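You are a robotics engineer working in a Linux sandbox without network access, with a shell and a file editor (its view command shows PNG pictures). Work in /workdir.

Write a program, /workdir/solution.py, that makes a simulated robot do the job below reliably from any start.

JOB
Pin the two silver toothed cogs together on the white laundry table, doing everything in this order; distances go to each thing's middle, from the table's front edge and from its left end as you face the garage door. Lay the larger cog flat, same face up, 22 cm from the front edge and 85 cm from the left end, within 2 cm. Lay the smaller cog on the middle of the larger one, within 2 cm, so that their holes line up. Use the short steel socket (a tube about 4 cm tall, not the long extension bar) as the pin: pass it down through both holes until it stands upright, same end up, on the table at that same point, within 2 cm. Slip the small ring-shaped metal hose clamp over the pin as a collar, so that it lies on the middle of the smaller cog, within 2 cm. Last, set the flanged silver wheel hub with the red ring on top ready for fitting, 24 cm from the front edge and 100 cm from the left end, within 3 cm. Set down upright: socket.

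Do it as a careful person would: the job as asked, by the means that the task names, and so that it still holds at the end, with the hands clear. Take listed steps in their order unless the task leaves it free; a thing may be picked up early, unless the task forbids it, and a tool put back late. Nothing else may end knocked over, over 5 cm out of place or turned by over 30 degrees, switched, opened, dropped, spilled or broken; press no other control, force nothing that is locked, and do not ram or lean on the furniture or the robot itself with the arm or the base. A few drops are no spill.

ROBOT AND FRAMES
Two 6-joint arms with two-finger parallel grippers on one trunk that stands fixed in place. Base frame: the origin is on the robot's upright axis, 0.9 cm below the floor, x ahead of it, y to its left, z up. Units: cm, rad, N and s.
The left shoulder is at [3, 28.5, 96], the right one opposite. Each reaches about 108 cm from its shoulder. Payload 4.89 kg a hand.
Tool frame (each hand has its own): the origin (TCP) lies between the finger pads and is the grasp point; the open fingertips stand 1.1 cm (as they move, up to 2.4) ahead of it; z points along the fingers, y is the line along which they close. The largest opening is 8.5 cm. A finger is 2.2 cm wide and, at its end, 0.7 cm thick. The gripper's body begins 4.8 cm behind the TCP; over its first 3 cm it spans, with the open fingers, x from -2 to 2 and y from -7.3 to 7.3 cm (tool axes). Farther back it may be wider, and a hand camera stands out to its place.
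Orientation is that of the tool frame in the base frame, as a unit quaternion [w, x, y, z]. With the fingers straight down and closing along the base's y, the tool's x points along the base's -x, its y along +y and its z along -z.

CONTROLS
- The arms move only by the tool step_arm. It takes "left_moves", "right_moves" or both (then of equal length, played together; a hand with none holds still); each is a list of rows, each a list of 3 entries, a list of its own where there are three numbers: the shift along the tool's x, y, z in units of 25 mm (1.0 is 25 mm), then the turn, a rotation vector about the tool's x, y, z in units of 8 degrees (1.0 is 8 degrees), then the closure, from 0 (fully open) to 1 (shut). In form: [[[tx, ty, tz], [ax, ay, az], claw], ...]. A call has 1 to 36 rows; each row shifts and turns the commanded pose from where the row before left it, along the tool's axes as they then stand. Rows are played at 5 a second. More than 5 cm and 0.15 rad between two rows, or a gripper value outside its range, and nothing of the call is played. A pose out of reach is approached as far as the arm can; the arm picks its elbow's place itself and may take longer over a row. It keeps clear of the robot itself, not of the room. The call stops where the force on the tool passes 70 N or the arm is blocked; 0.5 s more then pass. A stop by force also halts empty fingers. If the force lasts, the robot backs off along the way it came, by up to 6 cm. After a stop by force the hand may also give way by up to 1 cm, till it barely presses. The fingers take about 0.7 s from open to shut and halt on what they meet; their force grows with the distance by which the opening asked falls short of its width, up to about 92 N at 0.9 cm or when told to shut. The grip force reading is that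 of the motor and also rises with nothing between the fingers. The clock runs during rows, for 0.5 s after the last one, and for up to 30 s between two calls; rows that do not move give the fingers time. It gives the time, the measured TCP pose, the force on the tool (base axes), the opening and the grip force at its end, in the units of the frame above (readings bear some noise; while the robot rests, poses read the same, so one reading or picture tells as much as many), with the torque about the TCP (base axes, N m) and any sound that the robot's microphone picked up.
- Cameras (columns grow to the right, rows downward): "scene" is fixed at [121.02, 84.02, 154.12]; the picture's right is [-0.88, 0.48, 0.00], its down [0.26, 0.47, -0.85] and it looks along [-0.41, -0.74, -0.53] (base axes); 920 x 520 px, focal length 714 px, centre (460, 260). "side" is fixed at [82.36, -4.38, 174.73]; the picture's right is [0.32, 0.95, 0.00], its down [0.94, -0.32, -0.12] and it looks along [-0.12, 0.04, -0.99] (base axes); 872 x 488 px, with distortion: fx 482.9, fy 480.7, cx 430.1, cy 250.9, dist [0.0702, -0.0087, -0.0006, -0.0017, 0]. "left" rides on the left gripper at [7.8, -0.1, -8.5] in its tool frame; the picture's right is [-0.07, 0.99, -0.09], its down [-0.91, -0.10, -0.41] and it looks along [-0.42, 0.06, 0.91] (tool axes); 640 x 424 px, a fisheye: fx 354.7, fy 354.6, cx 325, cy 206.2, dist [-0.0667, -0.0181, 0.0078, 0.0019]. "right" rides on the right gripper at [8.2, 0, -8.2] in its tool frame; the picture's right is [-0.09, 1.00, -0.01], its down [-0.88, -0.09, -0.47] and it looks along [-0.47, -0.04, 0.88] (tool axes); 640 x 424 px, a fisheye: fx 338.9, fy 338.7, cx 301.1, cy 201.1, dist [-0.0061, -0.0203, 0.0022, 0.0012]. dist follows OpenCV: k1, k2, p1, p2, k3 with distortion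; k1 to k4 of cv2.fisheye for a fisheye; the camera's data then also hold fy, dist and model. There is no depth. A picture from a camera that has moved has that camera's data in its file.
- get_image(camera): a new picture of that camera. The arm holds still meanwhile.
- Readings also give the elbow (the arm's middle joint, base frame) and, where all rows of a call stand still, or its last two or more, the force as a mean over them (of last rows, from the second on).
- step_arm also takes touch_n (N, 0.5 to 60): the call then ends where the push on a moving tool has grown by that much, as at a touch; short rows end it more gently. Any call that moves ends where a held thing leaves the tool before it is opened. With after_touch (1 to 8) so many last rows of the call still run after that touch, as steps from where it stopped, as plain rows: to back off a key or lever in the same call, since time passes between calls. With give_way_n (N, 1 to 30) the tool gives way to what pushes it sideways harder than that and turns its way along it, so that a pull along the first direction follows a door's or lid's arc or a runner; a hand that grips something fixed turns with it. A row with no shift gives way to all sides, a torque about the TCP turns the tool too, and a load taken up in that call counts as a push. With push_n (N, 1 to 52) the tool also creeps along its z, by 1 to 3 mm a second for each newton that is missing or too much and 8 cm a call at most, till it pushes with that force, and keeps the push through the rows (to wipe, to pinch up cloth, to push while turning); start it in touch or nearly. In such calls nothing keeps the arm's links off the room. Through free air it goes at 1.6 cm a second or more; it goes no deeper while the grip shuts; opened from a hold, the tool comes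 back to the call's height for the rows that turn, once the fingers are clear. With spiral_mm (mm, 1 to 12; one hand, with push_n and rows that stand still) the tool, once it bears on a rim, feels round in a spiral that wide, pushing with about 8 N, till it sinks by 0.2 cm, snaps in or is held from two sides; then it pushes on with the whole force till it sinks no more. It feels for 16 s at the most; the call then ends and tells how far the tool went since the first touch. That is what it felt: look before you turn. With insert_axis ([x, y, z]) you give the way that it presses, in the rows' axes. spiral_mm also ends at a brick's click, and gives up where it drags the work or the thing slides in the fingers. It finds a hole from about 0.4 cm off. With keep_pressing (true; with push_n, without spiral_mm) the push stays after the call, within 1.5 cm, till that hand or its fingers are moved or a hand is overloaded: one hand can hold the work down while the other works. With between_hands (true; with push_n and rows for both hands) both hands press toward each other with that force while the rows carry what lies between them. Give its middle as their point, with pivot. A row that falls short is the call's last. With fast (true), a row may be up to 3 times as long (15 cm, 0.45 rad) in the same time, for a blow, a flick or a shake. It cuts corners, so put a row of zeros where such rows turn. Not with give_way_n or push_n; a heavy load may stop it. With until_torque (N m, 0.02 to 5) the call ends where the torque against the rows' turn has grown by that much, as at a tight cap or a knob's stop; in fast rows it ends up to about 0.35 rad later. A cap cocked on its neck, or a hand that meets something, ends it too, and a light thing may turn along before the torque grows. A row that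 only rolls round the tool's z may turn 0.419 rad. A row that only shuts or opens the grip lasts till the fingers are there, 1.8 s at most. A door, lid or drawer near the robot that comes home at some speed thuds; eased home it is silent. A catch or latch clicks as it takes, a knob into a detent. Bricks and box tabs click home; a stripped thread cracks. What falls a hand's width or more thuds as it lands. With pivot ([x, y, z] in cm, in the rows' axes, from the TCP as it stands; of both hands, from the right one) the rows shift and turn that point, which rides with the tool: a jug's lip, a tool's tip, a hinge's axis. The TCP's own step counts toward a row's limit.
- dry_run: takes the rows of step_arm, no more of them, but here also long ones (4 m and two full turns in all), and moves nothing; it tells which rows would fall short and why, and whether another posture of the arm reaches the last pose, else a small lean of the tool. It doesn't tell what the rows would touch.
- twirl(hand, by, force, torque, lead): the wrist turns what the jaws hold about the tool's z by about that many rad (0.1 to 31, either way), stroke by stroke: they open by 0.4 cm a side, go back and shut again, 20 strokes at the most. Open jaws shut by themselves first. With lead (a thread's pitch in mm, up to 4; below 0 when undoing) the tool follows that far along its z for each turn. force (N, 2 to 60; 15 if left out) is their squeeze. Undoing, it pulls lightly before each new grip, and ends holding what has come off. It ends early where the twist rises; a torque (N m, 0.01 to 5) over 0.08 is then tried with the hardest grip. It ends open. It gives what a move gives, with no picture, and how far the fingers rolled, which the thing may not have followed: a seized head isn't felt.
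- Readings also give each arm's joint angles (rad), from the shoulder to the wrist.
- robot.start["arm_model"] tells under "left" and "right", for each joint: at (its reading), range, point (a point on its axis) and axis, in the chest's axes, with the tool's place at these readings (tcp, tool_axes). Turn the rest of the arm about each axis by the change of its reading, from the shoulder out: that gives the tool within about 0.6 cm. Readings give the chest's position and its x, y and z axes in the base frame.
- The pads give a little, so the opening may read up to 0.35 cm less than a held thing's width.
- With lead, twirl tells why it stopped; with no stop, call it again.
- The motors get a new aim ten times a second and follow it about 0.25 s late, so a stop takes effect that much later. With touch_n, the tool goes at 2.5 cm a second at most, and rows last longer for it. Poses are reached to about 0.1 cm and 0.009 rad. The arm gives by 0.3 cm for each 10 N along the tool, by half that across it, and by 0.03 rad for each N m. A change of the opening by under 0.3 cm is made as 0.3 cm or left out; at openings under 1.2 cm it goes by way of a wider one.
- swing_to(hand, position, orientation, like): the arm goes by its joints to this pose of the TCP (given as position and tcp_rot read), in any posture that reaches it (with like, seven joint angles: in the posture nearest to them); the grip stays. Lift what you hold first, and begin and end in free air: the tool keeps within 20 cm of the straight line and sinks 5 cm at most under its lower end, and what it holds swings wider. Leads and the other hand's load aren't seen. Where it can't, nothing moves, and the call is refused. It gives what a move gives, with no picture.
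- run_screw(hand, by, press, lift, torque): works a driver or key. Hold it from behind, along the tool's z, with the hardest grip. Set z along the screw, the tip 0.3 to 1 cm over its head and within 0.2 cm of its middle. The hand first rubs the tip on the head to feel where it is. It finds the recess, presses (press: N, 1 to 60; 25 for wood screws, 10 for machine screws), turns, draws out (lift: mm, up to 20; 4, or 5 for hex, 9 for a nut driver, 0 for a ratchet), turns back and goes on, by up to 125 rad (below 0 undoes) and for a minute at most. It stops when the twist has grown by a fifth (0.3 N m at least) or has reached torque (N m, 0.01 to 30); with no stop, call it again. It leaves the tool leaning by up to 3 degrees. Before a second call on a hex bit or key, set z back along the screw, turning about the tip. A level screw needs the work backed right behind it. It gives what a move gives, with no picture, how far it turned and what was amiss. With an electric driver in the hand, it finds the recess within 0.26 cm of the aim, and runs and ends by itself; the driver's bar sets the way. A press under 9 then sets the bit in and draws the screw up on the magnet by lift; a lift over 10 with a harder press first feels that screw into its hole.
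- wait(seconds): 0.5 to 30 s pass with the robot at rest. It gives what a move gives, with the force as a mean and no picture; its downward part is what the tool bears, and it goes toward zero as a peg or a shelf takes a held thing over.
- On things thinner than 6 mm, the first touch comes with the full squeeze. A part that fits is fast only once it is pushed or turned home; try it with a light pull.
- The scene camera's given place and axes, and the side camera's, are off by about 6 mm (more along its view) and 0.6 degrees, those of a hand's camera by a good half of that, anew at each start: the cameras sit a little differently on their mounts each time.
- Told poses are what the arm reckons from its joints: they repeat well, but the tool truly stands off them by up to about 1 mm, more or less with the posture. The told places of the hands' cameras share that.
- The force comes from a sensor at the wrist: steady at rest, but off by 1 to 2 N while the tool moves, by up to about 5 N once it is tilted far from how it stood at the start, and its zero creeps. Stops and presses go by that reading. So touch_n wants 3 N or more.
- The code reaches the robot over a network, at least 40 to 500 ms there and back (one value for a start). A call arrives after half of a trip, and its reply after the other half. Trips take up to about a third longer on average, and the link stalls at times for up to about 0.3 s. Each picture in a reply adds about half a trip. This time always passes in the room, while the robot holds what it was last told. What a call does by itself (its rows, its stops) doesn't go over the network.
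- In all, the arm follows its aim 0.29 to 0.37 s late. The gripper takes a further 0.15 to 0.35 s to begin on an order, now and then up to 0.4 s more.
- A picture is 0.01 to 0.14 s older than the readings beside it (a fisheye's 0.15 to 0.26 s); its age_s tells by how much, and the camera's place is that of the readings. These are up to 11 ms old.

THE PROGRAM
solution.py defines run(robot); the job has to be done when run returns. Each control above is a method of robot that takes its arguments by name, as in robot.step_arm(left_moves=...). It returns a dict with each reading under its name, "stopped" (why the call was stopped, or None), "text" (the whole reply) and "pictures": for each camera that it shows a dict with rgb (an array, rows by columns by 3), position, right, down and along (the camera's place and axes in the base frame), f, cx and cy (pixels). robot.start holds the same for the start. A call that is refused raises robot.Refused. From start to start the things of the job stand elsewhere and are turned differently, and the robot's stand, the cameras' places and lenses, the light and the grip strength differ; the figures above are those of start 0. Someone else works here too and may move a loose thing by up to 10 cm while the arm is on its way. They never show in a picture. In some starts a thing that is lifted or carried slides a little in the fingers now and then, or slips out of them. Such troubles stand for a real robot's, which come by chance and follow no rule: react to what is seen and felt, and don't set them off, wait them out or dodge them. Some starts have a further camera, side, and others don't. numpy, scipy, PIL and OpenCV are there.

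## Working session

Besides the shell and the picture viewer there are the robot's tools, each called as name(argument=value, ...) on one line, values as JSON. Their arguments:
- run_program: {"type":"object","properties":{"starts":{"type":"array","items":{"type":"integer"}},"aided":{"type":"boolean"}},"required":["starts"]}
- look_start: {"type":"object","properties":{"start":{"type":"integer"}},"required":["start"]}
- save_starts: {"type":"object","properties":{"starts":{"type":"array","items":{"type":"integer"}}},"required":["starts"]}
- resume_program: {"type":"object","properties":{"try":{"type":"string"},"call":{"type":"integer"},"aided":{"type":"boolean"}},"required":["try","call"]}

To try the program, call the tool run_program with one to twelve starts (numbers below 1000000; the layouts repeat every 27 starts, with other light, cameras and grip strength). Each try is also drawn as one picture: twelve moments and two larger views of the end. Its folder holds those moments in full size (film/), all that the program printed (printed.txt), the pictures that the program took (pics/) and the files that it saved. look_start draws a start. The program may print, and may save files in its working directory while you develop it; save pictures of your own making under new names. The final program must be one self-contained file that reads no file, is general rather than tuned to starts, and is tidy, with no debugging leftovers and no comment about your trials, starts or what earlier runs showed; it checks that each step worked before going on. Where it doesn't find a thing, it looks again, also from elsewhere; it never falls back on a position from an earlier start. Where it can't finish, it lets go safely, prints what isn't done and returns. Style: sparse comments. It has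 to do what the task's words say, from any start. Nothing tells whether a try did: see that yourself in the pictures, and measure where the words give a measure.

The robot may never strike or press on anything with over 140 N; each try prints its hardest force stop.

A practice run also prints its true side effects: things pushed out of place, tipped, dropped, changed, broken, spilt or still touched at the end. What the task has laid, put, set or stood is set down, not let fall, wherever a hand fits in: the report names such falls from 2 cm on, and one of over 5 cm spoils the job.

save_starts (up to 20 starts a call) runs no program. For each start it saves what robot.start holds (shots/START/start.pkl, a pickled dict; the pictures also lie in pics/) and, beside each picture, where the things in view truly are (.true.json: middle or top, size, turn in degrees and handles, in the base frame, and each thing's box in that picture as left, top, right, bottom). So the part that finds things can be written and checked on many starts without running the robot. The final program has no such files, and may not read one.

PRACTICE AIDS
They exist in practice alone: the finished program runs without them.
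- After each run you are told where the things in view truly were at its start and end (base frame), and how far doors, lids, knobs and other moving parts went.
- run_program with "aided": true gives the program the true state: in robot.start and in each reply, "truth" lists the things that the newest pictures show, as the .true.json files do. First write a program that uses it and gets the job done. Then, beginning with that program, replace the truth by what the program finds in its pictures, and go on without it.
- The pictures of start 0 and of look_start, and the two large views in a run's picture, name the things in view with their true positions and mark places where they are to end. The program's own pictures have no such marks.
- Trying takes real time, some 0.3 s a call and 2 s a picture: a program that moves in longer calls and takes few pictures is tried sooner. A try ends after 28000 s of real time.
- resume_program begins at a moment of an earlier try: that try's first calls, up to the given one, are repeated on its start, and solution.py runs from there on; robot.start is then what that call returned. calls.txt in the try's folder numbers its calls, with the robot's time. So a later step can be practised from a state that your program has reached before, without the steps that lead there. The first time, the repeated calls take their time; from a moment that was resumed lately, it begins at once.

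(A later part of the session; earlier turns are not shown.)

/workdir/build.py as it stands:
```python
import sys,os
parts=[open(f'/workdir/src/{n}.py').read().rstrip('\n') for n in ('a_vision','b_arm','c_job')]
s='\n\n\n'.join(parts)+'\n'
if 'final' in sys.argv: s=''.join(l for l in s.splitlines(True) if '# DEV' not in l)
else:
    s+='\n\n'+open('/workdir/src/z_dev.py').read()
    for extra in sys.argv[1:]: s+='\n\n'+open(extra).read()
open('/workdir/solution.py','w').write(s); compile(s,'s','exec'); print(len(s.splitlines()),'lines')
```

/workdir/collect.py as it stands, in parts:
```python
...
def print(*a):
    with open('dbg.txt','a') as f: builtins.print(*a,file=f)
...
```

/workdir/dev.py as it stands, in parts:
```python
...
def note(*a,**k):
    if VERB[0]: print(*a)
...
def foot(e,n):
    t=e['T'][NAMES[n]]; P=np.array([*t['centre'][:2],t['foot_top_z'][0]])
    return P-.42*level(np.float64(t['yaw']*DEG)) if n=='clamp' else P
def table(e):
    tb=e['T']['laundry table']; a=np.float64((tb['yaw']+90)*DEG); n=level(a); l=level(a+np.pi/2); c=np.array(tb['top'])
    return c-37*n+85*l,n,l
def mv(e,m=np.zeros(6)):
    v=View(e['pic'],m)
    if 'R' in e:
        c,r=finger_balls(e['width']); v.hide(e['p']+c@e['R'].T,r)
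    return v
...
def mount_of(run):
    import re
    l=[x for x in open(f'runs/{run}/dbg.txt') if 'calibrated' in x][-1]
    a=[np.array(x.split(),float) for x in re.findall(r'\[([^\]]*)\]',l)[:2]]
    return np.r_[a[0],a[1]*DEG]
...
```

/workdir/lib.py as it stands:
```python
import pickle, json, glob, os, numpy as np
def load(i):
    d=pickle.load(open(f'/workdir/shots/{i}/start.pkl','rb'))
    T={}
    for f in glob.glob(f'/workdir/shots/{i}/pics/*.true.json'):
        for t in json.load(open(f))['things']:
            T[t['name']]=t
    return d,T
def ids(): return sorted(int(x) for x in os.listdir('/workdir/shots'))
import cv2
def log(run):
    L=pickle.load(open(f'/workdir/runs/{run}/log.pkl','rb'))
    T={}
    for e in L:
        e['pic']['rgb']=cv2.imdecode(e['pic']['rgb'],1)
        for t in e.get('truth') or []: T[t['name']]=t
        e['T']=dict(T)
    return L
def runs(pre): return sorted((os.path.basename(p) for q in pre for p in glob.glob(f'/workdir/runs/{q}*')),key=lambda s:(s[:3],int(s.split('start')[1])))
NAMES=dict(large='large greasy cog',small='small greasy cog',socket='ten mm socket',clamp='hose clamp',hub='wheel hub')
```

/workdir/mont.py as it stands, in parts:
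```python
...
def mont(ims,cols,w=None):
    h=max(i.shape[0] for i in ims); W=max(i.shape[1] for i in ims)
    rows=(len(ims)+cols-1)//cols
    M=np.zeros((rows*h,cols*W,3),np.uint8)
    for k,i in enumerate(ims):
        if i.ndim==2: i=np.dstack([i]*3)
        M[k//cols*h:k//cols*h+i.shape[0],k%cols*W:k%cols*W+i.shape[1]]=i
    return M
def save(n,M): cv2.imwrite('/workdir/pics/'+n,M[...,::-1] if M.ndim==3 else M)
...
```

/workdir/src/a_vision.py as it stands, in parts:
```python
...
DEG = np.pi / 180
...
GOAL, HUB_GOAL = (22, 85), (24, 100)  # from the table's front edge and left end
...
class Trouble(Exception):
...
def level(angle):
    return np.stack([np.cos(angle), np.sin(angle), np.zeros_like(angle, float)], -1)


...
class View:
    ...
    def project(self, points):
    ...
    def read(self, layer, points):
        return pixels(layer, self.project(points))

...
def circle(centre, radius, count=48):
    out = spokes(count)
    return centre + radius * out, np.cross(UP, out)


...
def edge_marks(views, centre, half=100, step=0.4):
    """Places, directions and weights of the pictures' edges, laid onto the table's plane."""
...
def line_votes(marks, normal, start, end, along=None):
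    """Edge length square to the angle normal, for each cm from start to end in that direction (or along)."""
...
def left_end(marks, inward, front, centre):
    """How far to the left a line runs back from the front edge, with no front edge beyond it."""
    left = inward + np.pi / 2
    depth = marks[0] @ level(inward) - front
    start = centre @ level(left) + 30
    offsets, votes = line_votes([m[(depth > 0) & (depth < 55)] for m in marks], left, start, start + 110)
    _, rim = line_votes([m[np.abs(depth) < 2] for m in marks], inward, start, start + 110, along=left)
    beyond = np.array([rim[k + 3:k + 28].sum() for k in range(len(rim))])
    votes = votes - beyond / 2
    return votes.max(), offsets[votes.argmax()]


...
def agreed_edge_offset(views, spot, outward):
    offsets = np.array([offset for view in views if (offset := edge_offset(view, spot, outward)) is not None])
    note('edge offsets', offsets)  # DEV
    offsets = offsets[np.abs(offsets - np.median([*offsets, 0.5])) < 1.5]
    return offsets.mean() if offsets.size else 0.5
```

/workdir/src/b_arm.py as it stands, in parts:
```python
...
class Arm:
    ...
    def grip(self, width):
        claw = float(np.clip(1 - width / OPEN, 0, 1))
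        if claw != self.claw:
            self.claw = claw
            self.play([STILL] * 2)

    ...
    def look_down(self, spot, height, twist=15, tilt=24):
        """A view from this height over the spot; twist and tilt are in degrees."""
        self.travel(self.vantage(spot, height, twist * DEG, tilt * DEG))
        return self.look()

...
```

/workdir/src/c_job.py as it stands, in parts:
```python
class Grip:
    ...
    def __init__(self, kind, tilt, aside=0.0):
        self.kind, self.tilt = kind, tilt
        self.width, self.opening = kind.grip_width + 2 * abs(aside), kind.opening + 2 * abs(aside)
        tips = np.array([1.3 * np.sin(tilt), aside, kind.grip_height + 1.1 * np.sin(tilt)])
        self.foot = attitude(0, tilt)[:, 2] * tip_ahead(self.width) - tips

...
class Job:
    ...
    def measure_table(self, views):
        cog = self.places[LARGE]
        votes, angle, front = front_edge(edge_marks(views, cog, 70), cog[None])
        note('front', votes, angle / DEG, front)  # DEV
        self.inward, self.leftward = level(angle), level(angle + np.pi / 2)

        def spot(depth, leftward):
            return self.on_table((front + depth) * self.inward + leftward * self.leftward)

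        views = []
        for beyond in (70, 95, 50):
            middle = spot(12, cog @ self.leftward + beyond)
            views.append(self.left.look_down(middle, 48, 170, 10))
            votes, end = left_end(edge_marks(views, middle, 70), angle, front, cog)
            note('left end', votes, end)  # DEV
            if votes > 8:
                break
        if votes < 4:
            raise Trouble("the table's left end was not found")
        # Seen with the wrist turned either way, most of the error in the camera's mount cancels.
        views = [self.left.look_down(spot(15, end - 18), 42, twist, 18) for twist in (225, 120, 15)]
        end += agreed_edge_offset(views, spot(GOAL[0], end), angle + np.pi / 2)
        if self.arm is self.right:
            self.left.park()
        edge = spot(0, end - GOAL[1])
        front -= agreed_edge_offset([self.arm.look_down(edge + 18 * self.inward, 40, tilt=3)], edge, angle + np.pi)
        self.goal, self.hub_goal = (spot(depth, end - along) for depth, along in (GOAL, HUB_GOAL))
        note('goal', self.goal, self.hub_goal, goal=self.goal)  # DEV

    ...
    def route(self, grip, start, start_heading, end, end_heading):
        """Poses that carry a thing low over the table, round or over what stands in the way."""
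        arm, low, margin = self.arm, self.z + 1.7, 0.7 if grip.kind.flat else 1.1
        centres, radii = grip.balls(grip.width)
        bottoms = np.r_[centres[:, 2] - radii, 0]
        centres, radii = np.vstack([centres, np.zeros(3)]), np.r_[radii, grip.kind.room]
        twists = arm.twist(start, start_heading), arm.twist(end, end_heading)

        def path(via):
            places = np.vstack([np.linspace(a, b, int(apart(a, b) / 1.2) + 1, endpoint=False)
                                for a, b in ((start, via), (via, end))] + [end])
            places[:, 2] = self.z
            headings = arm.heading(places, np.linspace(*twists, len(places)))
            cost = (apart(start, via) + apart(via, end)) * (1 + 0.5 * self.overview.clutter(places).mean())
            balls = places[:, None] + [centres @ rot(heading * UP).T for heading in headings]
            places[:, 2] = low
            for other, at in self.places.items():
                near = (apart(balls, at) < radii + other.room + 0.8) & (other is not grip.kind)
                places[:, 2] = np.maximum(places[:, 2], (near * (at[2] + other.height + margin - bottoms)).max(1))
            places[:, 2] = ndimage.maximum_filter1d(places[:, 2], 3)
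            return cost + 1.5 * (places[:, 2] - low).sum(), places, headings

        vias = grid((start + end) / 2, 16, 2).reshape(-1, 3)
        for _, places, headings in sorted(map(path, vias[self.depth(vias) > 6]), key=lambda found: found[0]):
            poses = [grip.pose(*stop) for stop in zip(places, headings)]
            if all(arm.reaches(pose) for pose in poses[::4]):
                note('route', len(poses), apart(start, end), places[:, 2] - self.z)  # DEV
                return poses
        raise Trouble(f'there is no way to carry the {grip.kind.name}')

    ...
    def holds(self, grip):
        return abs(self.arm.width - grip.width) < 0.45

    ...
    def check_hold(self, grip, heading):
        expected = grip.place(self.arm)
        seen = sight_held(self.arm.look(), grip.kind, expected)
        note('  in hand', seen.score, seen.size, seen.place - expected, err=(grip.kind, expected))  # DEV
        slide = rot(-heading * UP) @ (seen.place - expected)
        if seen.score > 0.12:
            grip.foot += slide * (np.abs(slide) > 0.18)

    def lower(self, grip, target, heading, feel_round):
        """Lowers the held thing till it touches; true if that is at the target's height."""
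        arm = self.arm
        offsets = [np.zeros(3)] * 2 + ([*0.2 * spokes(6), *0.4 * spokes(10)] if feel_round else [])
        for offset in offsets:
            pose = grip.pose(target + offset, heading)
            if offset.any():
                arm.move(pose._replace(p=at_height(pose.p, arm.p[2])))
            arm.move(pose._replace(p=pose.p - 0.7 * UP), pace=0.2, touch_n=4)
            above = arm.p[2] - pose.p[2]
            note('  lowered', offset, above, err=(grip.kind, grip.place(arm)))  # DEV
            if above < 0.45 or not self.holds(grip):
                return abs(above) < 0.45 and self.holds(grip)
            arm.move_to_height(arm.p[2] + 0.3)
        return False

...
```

View /workdir/pics/m.png

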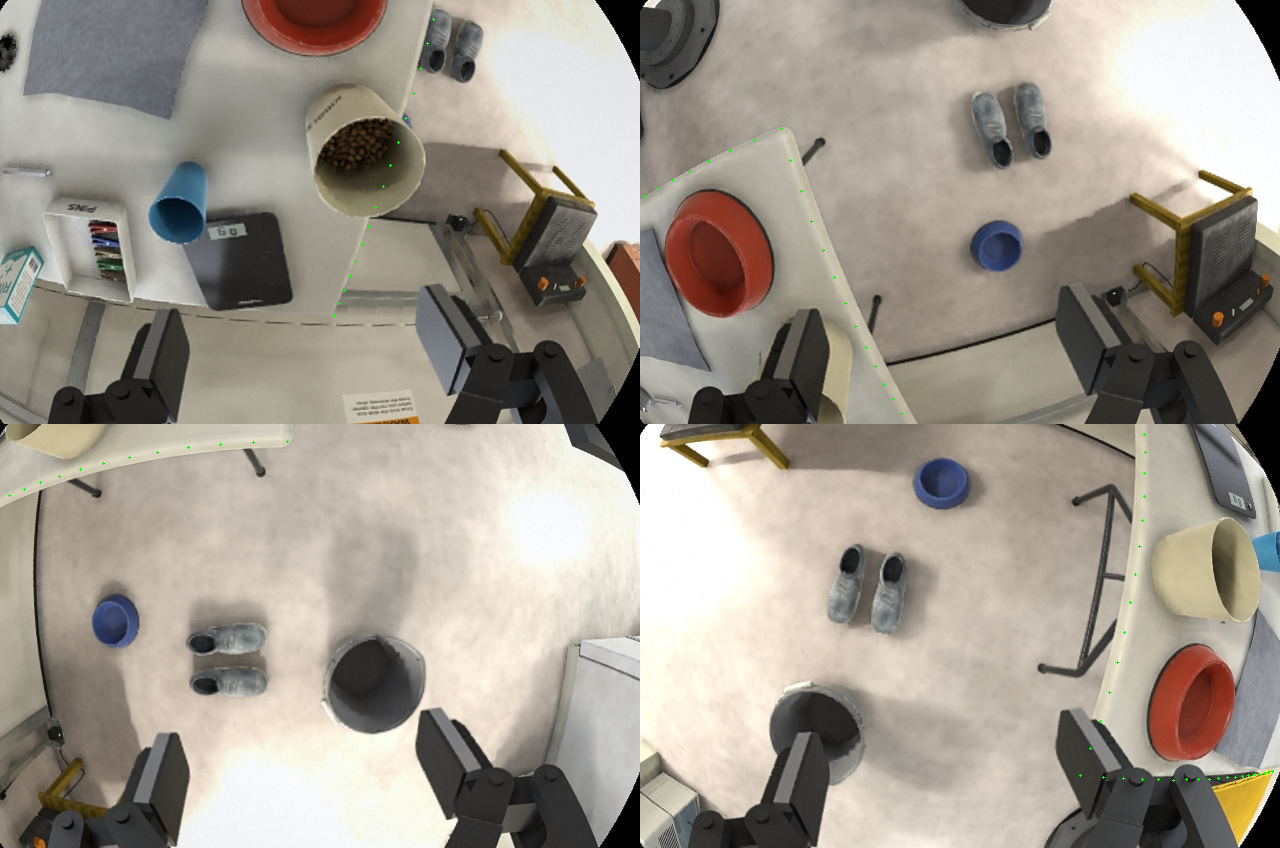

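View /workdir/pics/m2.png

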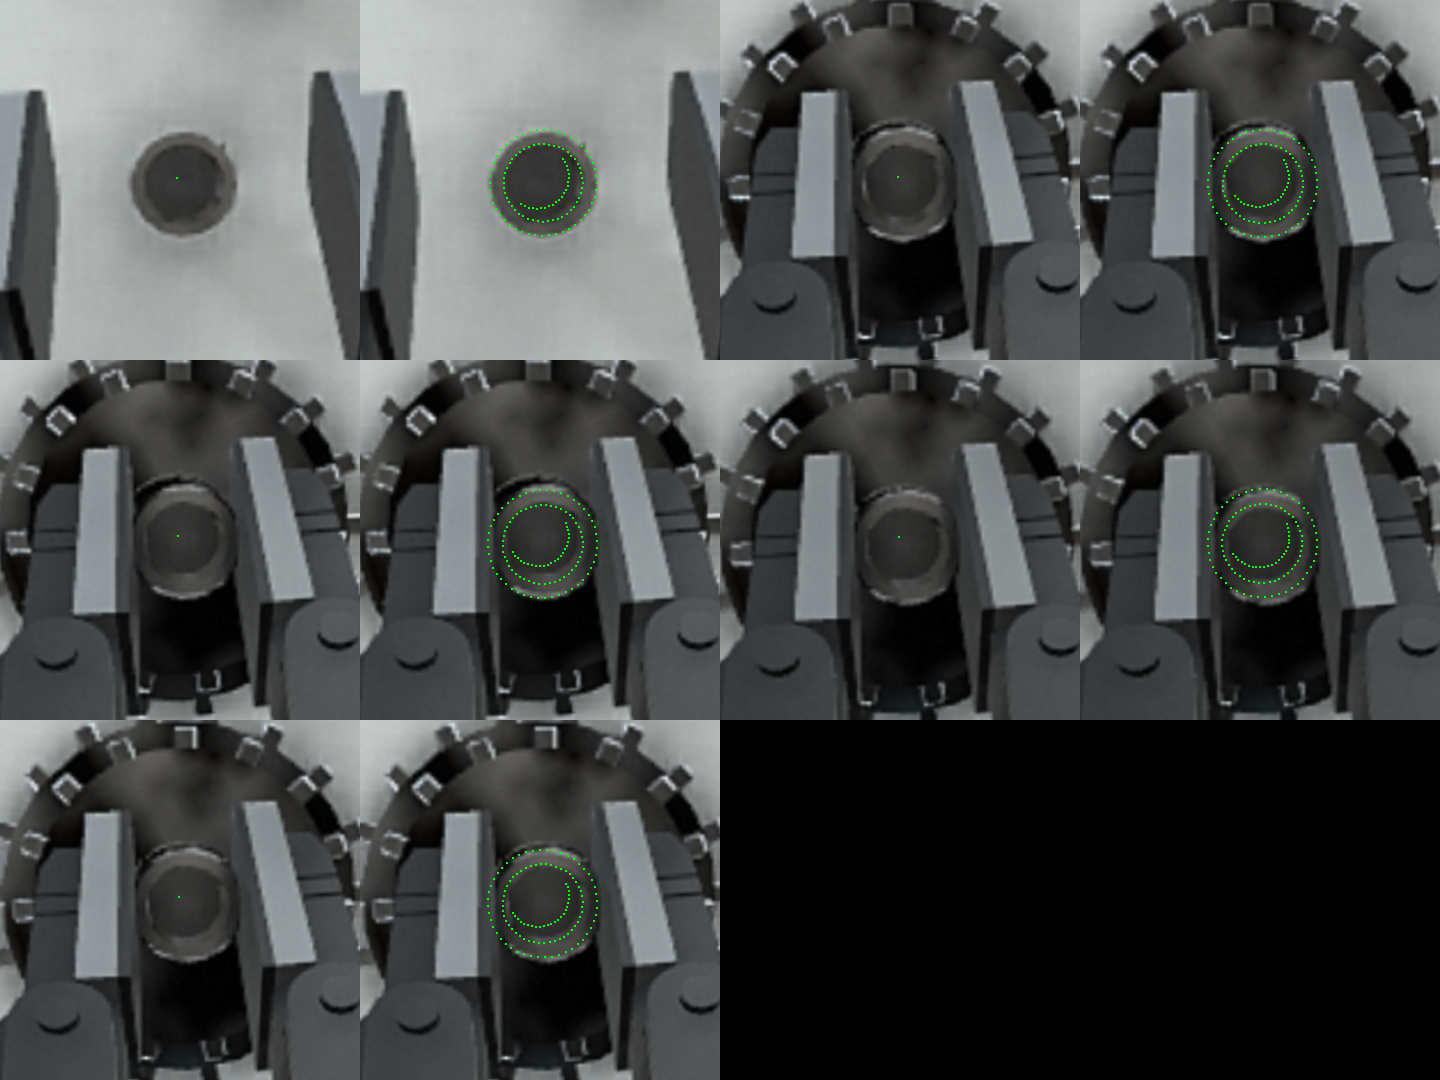

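```bash
cd /workdir && ls runs | tr '\n' ' ' && cat > t_le1.py <<'E'
from dev import *
import re
D={}
for run in runs(['009','010']):
    L=log(run); txt=open(f'runs/{run}/dbg.txt').read()
    a=int(re.findall(r'/(\d+) left end',txt)[0]); b=int(re.findall(r'/(\d+) left end',txt)[-1]); c_=int(re.findall(r'/(\d+) edge offsets',txt)[0])
    _,ang,front=map(float,re.findall(r'front (\S+) (\S+) (\S+)',txt)[0]); ang*=DEG; ang=np.float64(ang)
    m=mount_of(run) if L[8]['side']=='left' else np.zeros(6)
    c,n,l=table(L[13]); cog=foot(L[13],'large')
    true=(c+22*n)@level(ang+np.pi/2)
    mid=c+15*n-15*l
    D[run]=dict(ang=ang,front=front,cog=cog,true=true,first=edge_marks([mv(L[a],m)],mid,70),ref=[edge_marks([mv(L[k],m)],mid,70) for k in range(b+1,c_+1)])
pickle.dump(D,open('le.pkl','wb'))
E
python3 t_le1.py; cat > t_le2.py <<'E'
from dev import *
D=pickle.load(open('le.pkl','rb'))
def parts(marks, inward, front, centre):
    left = inward + np.pi / 2
    depth = marks[0] @ level(inward) - front
    start = centre @ level(left) + 30
    offsets, votes = line_votes([m[(depth > 0) & (depth < 55)] for m in marks], left, start, start + 110)
    _, rim = line_votes([m[np.abs(depth) < 2] for m in marks], inward, start, start + 110, along=left)
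    beyond = np.array([rim[k + 3:k + 28].sum() for k in range(len(rim))])
    before = np.array([rim[max(k-25,0):k].sum() for k in range(len(rim))])
    return offsets,votes,beyond,before
cat=lambda ms:[np.concatenate(p) for p in zip(*ms)]
for run,d in D.items():
    out=[]
    for ms in ([d['first']],d['ref']):
        o,v,be,bf=parts(cat(ms),d['ang'],d['front'],d['cog'])
        ok=np.abs(o-d['true'])<2.5; k=np.argmax(v*ok)
        for s in (v-be/2, np.minimum(v,2*bf)-be/2):
            out.append(f"{s[ok].max():5.1f}/{s[~ok].max():5.1f}@{o[~ok][s[~ok].argmax()]-d['true']:4.0f}")
        out.append(f"[{o[k]-d['true']:4.1f} v{v[k]:3.0f} be{be[k]:3.0f} bf{bf[k]:3.0f}] |")
    each=[]
    for m in d['ref']:
        o,v,be,bf=parts(m,d['ang'],d['front'],d['cog']); ok=np.abs(o-d['true'])<2.5; k=np.argmax(v*ok); each.append(f'{v[k]:.0f},{bf[k]:.0f}')
    print(run[2:],*out,*each)
E
python3 t_le2.py
```

```text
003_start0 004_start0 005_start0 005_start4 005_start6 006_start1 006_start10 006_start11 006_start12 006_start14 006_start16 006_start2 006_start3 006_start5 006_start7 006_start8 006_start9 007_start13 007_start6 008_start6 009_start1 009_start14 009_start15 009_start16 009_start17 009_start18 009_start19 009_start20 009_start21 009_start22 009_start6 009_start9 010_start23 010_start24 010_start25 010_start26 010_start27 010_start29 010_start30 010_start31 010_start32 010_start34 010_start35 010_start43 9_start1  19.3/  4.1@  38  13.0/  1.9@  35 [-1.2 v 21 be  4 bf  7] |  31.6/  5.2@  -3  31.6/  5.2@  -3 [-0.2 v 32 be  0 bf 35] | 18,0 13,35
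9_start6  23.8/  0.2@  -3  23.8/  0.2@  -3 [-1.0 v 26 be  3 bf 21] |  27.4/  3.6@  -4  27.4/  3.6@  -4 [-1.0 v 27 be  0 bf 27] | 11,18 16,9
9_start9  10.3/  3.8@  35  10.3/  2.4@  30 [-1.2 v 11 be  1 bf 19] |   7.0/  4.3@   8   7.0/  4.3@   8 [-0.2 v  7 be  0 bf  8] | 4,0 3,8
9_start14  16.9/  9.5@  44  -0.7/  3.1@  33 [-1.1 v 18 be  2 bf  0] |  19.3/  3.2@  35  19.3/  1.8@   8 [-0.1 v 19 be  0 bf 20] | 10,0 10,20
9_start15  28.5/  3.6@  -3  19.1/  3.6@  -3 [-1.1 v 30 be  3 bf 10] |  26.3/  6.4@  -7  26.3/  6.4@  -7 [-0.1 v 26 be  0 bf 23] | 17,0 13,23
9_start16  13.1/  7.1@ -31  -2.8/  3.9@  36 [-1.0 v 19 be 11 bf  1] |  24.7/  7.8@ -19  24.7/  7.8@ -19 [-1.0 v 27 be  5 bf 25] | 14,13 13,11
9_start17  12.9/  3.2@ -29  -0.4/  1.5@  35 [-0.6 v 14 be  3 bf  0] |  10.8/  3.5@   3  10.8/  3.5@   3 [-0.6 v 11 be  0 bf 12] | 5,0 6,12
9_start18  25.7/  5.0@  31  -0.0/  0.1@  33 [-1.5 v 26 be  0 bf  0] |  26.2/  3.7@  35  24.7/  3.2@  -8 [-0.5 v 26 be  0 bf 12] | 14,0 12,12
9_start19  19.0/  1.6@ -33   9.4/  1.5@   4 [-0.6 v 21 be  3 bf  5] |  14.4/  7.0@  35  14.4/  3.2@   7 [-0.6 v 14 be  0 bf 27] | 8,0 6,27
9_start20  17.9/  8.6@  44  -0.0/  4.4@  43 [-1.3 v 18 be  0 bf  0] |  15.7/  4.9@  31  15.7/  2.2@  -3 [-0.3 v 16 be  0 bf 11] | 8,0 8,11
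9_start21  31.5/  5.2@  -3  28.7/  5.2@  -3 [-0.6 v 32 be  2 bf 15] |  39.5/  9.6@  -3  39.5/  9.6@  -3 [-0.6 v 40 be  0 bf 27] | 19,11 21,16
9_start22  12.0/  3.6@  30  11.8/  2.8@  -3 [-0.8 v 12 be  1 bf  6] |   9.5/  3.7@  35   9.5/  3.4@   7 [-0.8 v 10 be  0 bf  9] | 6,0 4,9
0_start23   7.8/  8.8@  44  -0.0/  2.2@  45 [-1.2 v  8 be  0 bf  0] |  31.6/ 10.7@   6  31.6/ 10.7@   6 [ 0.8 v 37 be 10 bf 27] | 16,27 14,0 10,0
0_start24  31.6/  2.3@  -3  13.5/  2.3@  -3 [ 0.2 v 32 be  2 bf  7] |  38.1/  5.1@   4  38.1/  5.1@   4 [-0.8 v 38 be  0 bf 66] | 17,13 11,28 12,23
0_start25   7.5/  6.4@  41  -0.2/  6.4@  41 [-0.5 v  8 be  0 bf  0] |  28.9/  6.7@  -3  28.9/  6.7@  -3 [-0.5 v 29 be  0 bf 56] | 8,4 11,31 11,20
0_start26  32.5/  1.5@  13  22.0/  1.5@  13 [-0.1 v 34 be  3 bf 12] |  54.2/  4.7@  36  54.2/  4.3@   5 [-1.1 v 54 be  0 bf 44] | 26,14 14,19 14,9
0_start27  32.4/  2.5@  -4  16.8/  2.5@  -4 [-0.5 v 33 be  1 bf  9] |  57.6/  6.0@  -5  57.6/  6.0@  -5 [-0.5 v 58 be  0 bf 79] | 25,30 15,29 17,20
0_start29  30.8/  3.0@  -6   9.3/  2.0@   4 [-0.4 v 32 be  2 bf  5] |  55.7/  5.0@  -7  55.7/  5.0@  -7 [-0.4 v 56 be  0 bf 40] | 28,11 13,18 15,13
0_start30  26.8/  7.1@ -25   0.0/  0.0@ -70 [-0.7 v 27 be  0 bf  0] |  59.8/  7.8@  -8  59.8/  7.8@  -8 [-0.7 v 60 be  0 bf 59] | 25,9 19,21 19,29
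0_start31  21.6/  2.3@  -3  21.6/  2.3@  -3 [-1.3 v 23 be  4 bf 16] |  54.6/  6.4@  -5  54.6/  6.4@  -5 [-1.3 v 55 be  0 bf 42] | 26,11 16,18 18,10
0_start32  12.9/  2.1@  -3  12.9/  2.1@  -3 [-1.0 v 14 be  2 bf 29] |  38.7/  5.7@  -3  38.7/  5.7@  -3 [ 0.0 v 39 be  0 bf 64] | 17,24 12,26 14,18
0_start34  12.7/  5.9@  43  12.7/  3.2@  33 [-0.9 v 14 be  3 bf 14] |  40.7/  8.6@  -6  40.7/  8.6@  -6 [-0.9 v 41 be  0 bf 52] | 20,13 11,21 10,18
0_start35  19.7/  0.6@   6  19.7/  0.6@   6 [-0.5 v 21 be  4 bf 36] |  44.1/  4.5@   4  44.1/  4.5@   4 [-0.5 v 44 be  0 bf 85] | 14,33 18,24 12,27
0_start43  21.7/  5.9@ -32  -4.6/  2.7@  39 [-1.0 v 26 be 10 bf  0] |  33.5/  6.3@  -3  33.5/  6.3@  -3 [-1.0 v 38 be 10 bf 51] | 23,10 4,23 17,19
```

```bash
cd /workdir && cat > t_le0.py <<'E'
from dev import *
ims=[]
for run in ('009_start9','009_start22','009_start17'):
  L=log(run)
  for k in (15,16):
    e=L[k]; v=mv(e); c,n,l=table(L[0]); im=v.picture['rgb'].copy()
    for t in np.arange(0,74,12):
        for P in (c+t*n, c-t*l):
            u=v.project(P); cv2.circle(im,(int(u[0]),int(u[1])),1,(0,255,0),-1)
    ims.append(im)
save('m.png',mont(ims,2))
E
python3 t_le0.py
```

```text
(no output)
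```

View /workdir/pics/m.png

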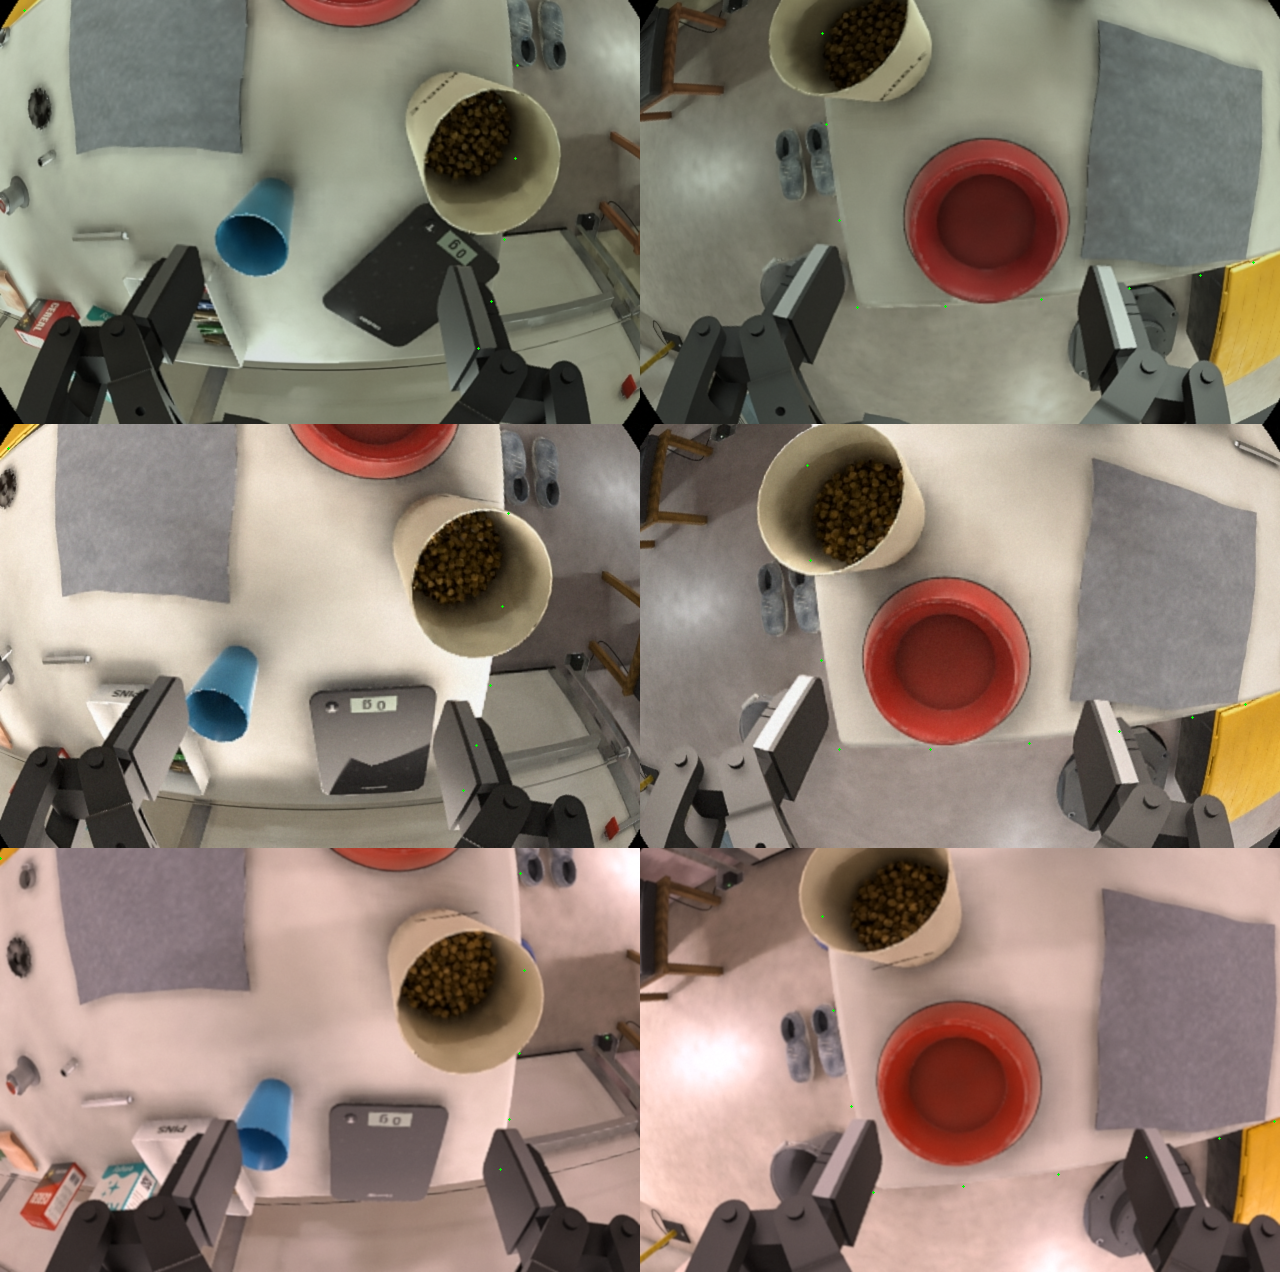

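```bash
cd /workdir && python3 - <<'E'
import re
p='src/a_vision.py'; s=open(p).read()
s=s.replace('''    """How far to the left a line runs back from the front edge, with no front edge beyond it."""''','''    """How far to the left the front edge ends, at a line that runs back from it."""''')
s=s.replace('''    beyond = np.array([rim[k + 3:k + 28].sum() for k in range(len(rim))])
    votes = votes - beyond / 2
''','''    before, beyond = np.array([(rim[max(k - 25, 0):k].sum(), rim[k + 3:k + 28].sum()) for k in range(len(rim))]).T
    votes = np.minimum(votes, 2 * before) - beyond / 2
''')
open(p,'w').write(s)
p='src/c_job.py'; s=open(p).read()
a=s.index("        views = []\n        for beyond in"); b=s.index("        end += agreed_edge_offset")
s=s[:a]+'''        views, end = [], cog @ self.leftward + GOAL[1]
        for elsewhere in (20, -40, 60, -30, 0):
            views += [self.left.look_down(spot(15, end - 15), 42, twist, 18) for twist in (225, 120, 15)]
            votes, found = left_end(edge_marks(views, spot(15, end), 70), angle, front, cog)
            note('left end', votes, found, found - end)  # DEV
            shift = found - end if votes > 5 else elsewhere
            end += shift
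            if votes > 15 and abs(shift) < 8:
                break
        else:
            raise Trouble("the table's left end was not found")
        # With the wrist turned three ways, most of the error in the camera's mount cancels.
'''+s[b:]
s=s.replace("end += agreed_edge_offset(views, spot","end += agreed_edge_offset(views[-3:], spot")
s=s.replace("self.kind, self.tilt = kind, tilt\n","self.kind, self.tilt, self.sag = kind, tilt, 0.0\n")
s=s.replace('''            grip.foot += slide * (np.abs(slide) > 0.18)
''','''            grip.foot[:2] += slide[:2] * (np.abs(slide[:2]) > 0.18)
            grip.sag = -slide[2]
''')
s=s.replace('''            if above < 0.45 or not self.holds(grip):
                return abs(above) < 0.45 and self.holds(grip)
''','''            if above < grip.sag + 0.45 or not self.holds(grip):
                return above > -0.45 and self.holds(grip)
''')
s=s.replace("bottoms = np.r_[centres[:, 2] - radii, 0]","bottoms = np.r_[centres[:, 2] - radii, -grip.sag]")
s=s.replace("arm, low, margin = self.arm, self.z + 1.7, 0.7","arm, low, margin = self.arm, self.z + grip.sag + 1.7, 0.7")
open(p,'w').write(s)
E
python3 build.py; cat rep.py; grep -n "slid\|in hand" runs/010_start29/dbg.txt | tail -3
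```

```text
1008 lines
import sys,re,glob,numpy as np
from lib import runs
np.set_printoptions(precision=2,suppress=True,linewidth=220)
def vec(l,k=-1): return np.array(re.findall(r'\[([^\]]*)\]',l)[k].split(),float)
for r in runs(sys.argv[1:]):
    try: D=open(f'runs/{r}/dbg.txt').read().splitlines()
    except FileNotFoundError: continue
    g=lambda s:[l for l in D if s in l]
    steps=''.join({'larger':'L','smaller':'S','socket':'P','hose':'C','wheel':'H'}[l.split()[2]]+('*' if '[]' not in l else '') for l in g('STEP'))
    print(r[9:].ljust(4),steps.ljust(9),'goal',*[vec(l) for l in g('GOALERR')],'cal',len(g('calibrated')),'votes',*[round(float(l.split()[-3])) for l in g(' front ')],*[round(float(l.split()[-2])) for l in g('left end')],'likely',len(g('likely')),'low',len(g('lowered')),'off',*[l.split()[-1] for l in g(' off ')],'slid',*[l[l.index('['):] for l in g('in hand') if 'ERR' in l and np.abs(vec(l)).max()>.28],'|',D[-1],*[l[:60] for l in g('SHORT')+g('STOPPED')+g('CRASH')])
54:88/36   in hand 0.24 1.01 [-0.08  0.02  0.  ] ERR [-0.    0.09 -0.09] tilt 0
66:109/42   in hand 0.25 1.03 [-0.06 -0.03 -0.1 ] ERR [-0.06  0.16  0.13] tilt 5
76:127/47   in hand 0.63 0.99 [ 0.27  0.11 -1.9 ] ERR [-0.35 -0.07  1.77] tilt 0
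```

```bash
cd /workdir && sed -i "s/\*\[round(float(l.split()\[-2\])) for l in g('left end')\]/*[f'{float(l.split()[3]):.0f}({float(l.split()[-1]):.0f})' for l in g('left end')]/" rep.py && python3 rep.py 010 | head -3
```

```text
23             goal [-0.14 44.33  0.09] cal 1 votes 72 9(113) likely 10 low 0 off slid | 102/53 END 228.7
24   LSPPPPCH  goal [ 0.02 -0.13  0.02] cal 1 votes 92 32(71) likely 4 low 8 off 0.04 0.11 0.05 0.06 0.08 slid | 187/60 END 481.7
25   LSPCH     goal [ 0.18 -0.22  0.07] cal 1 votes 65 8(73) 32(74) likely 4 low 5 off 0.08 0.08 0.06 0.18 0.08 slid | 135/49 END 332.6
```

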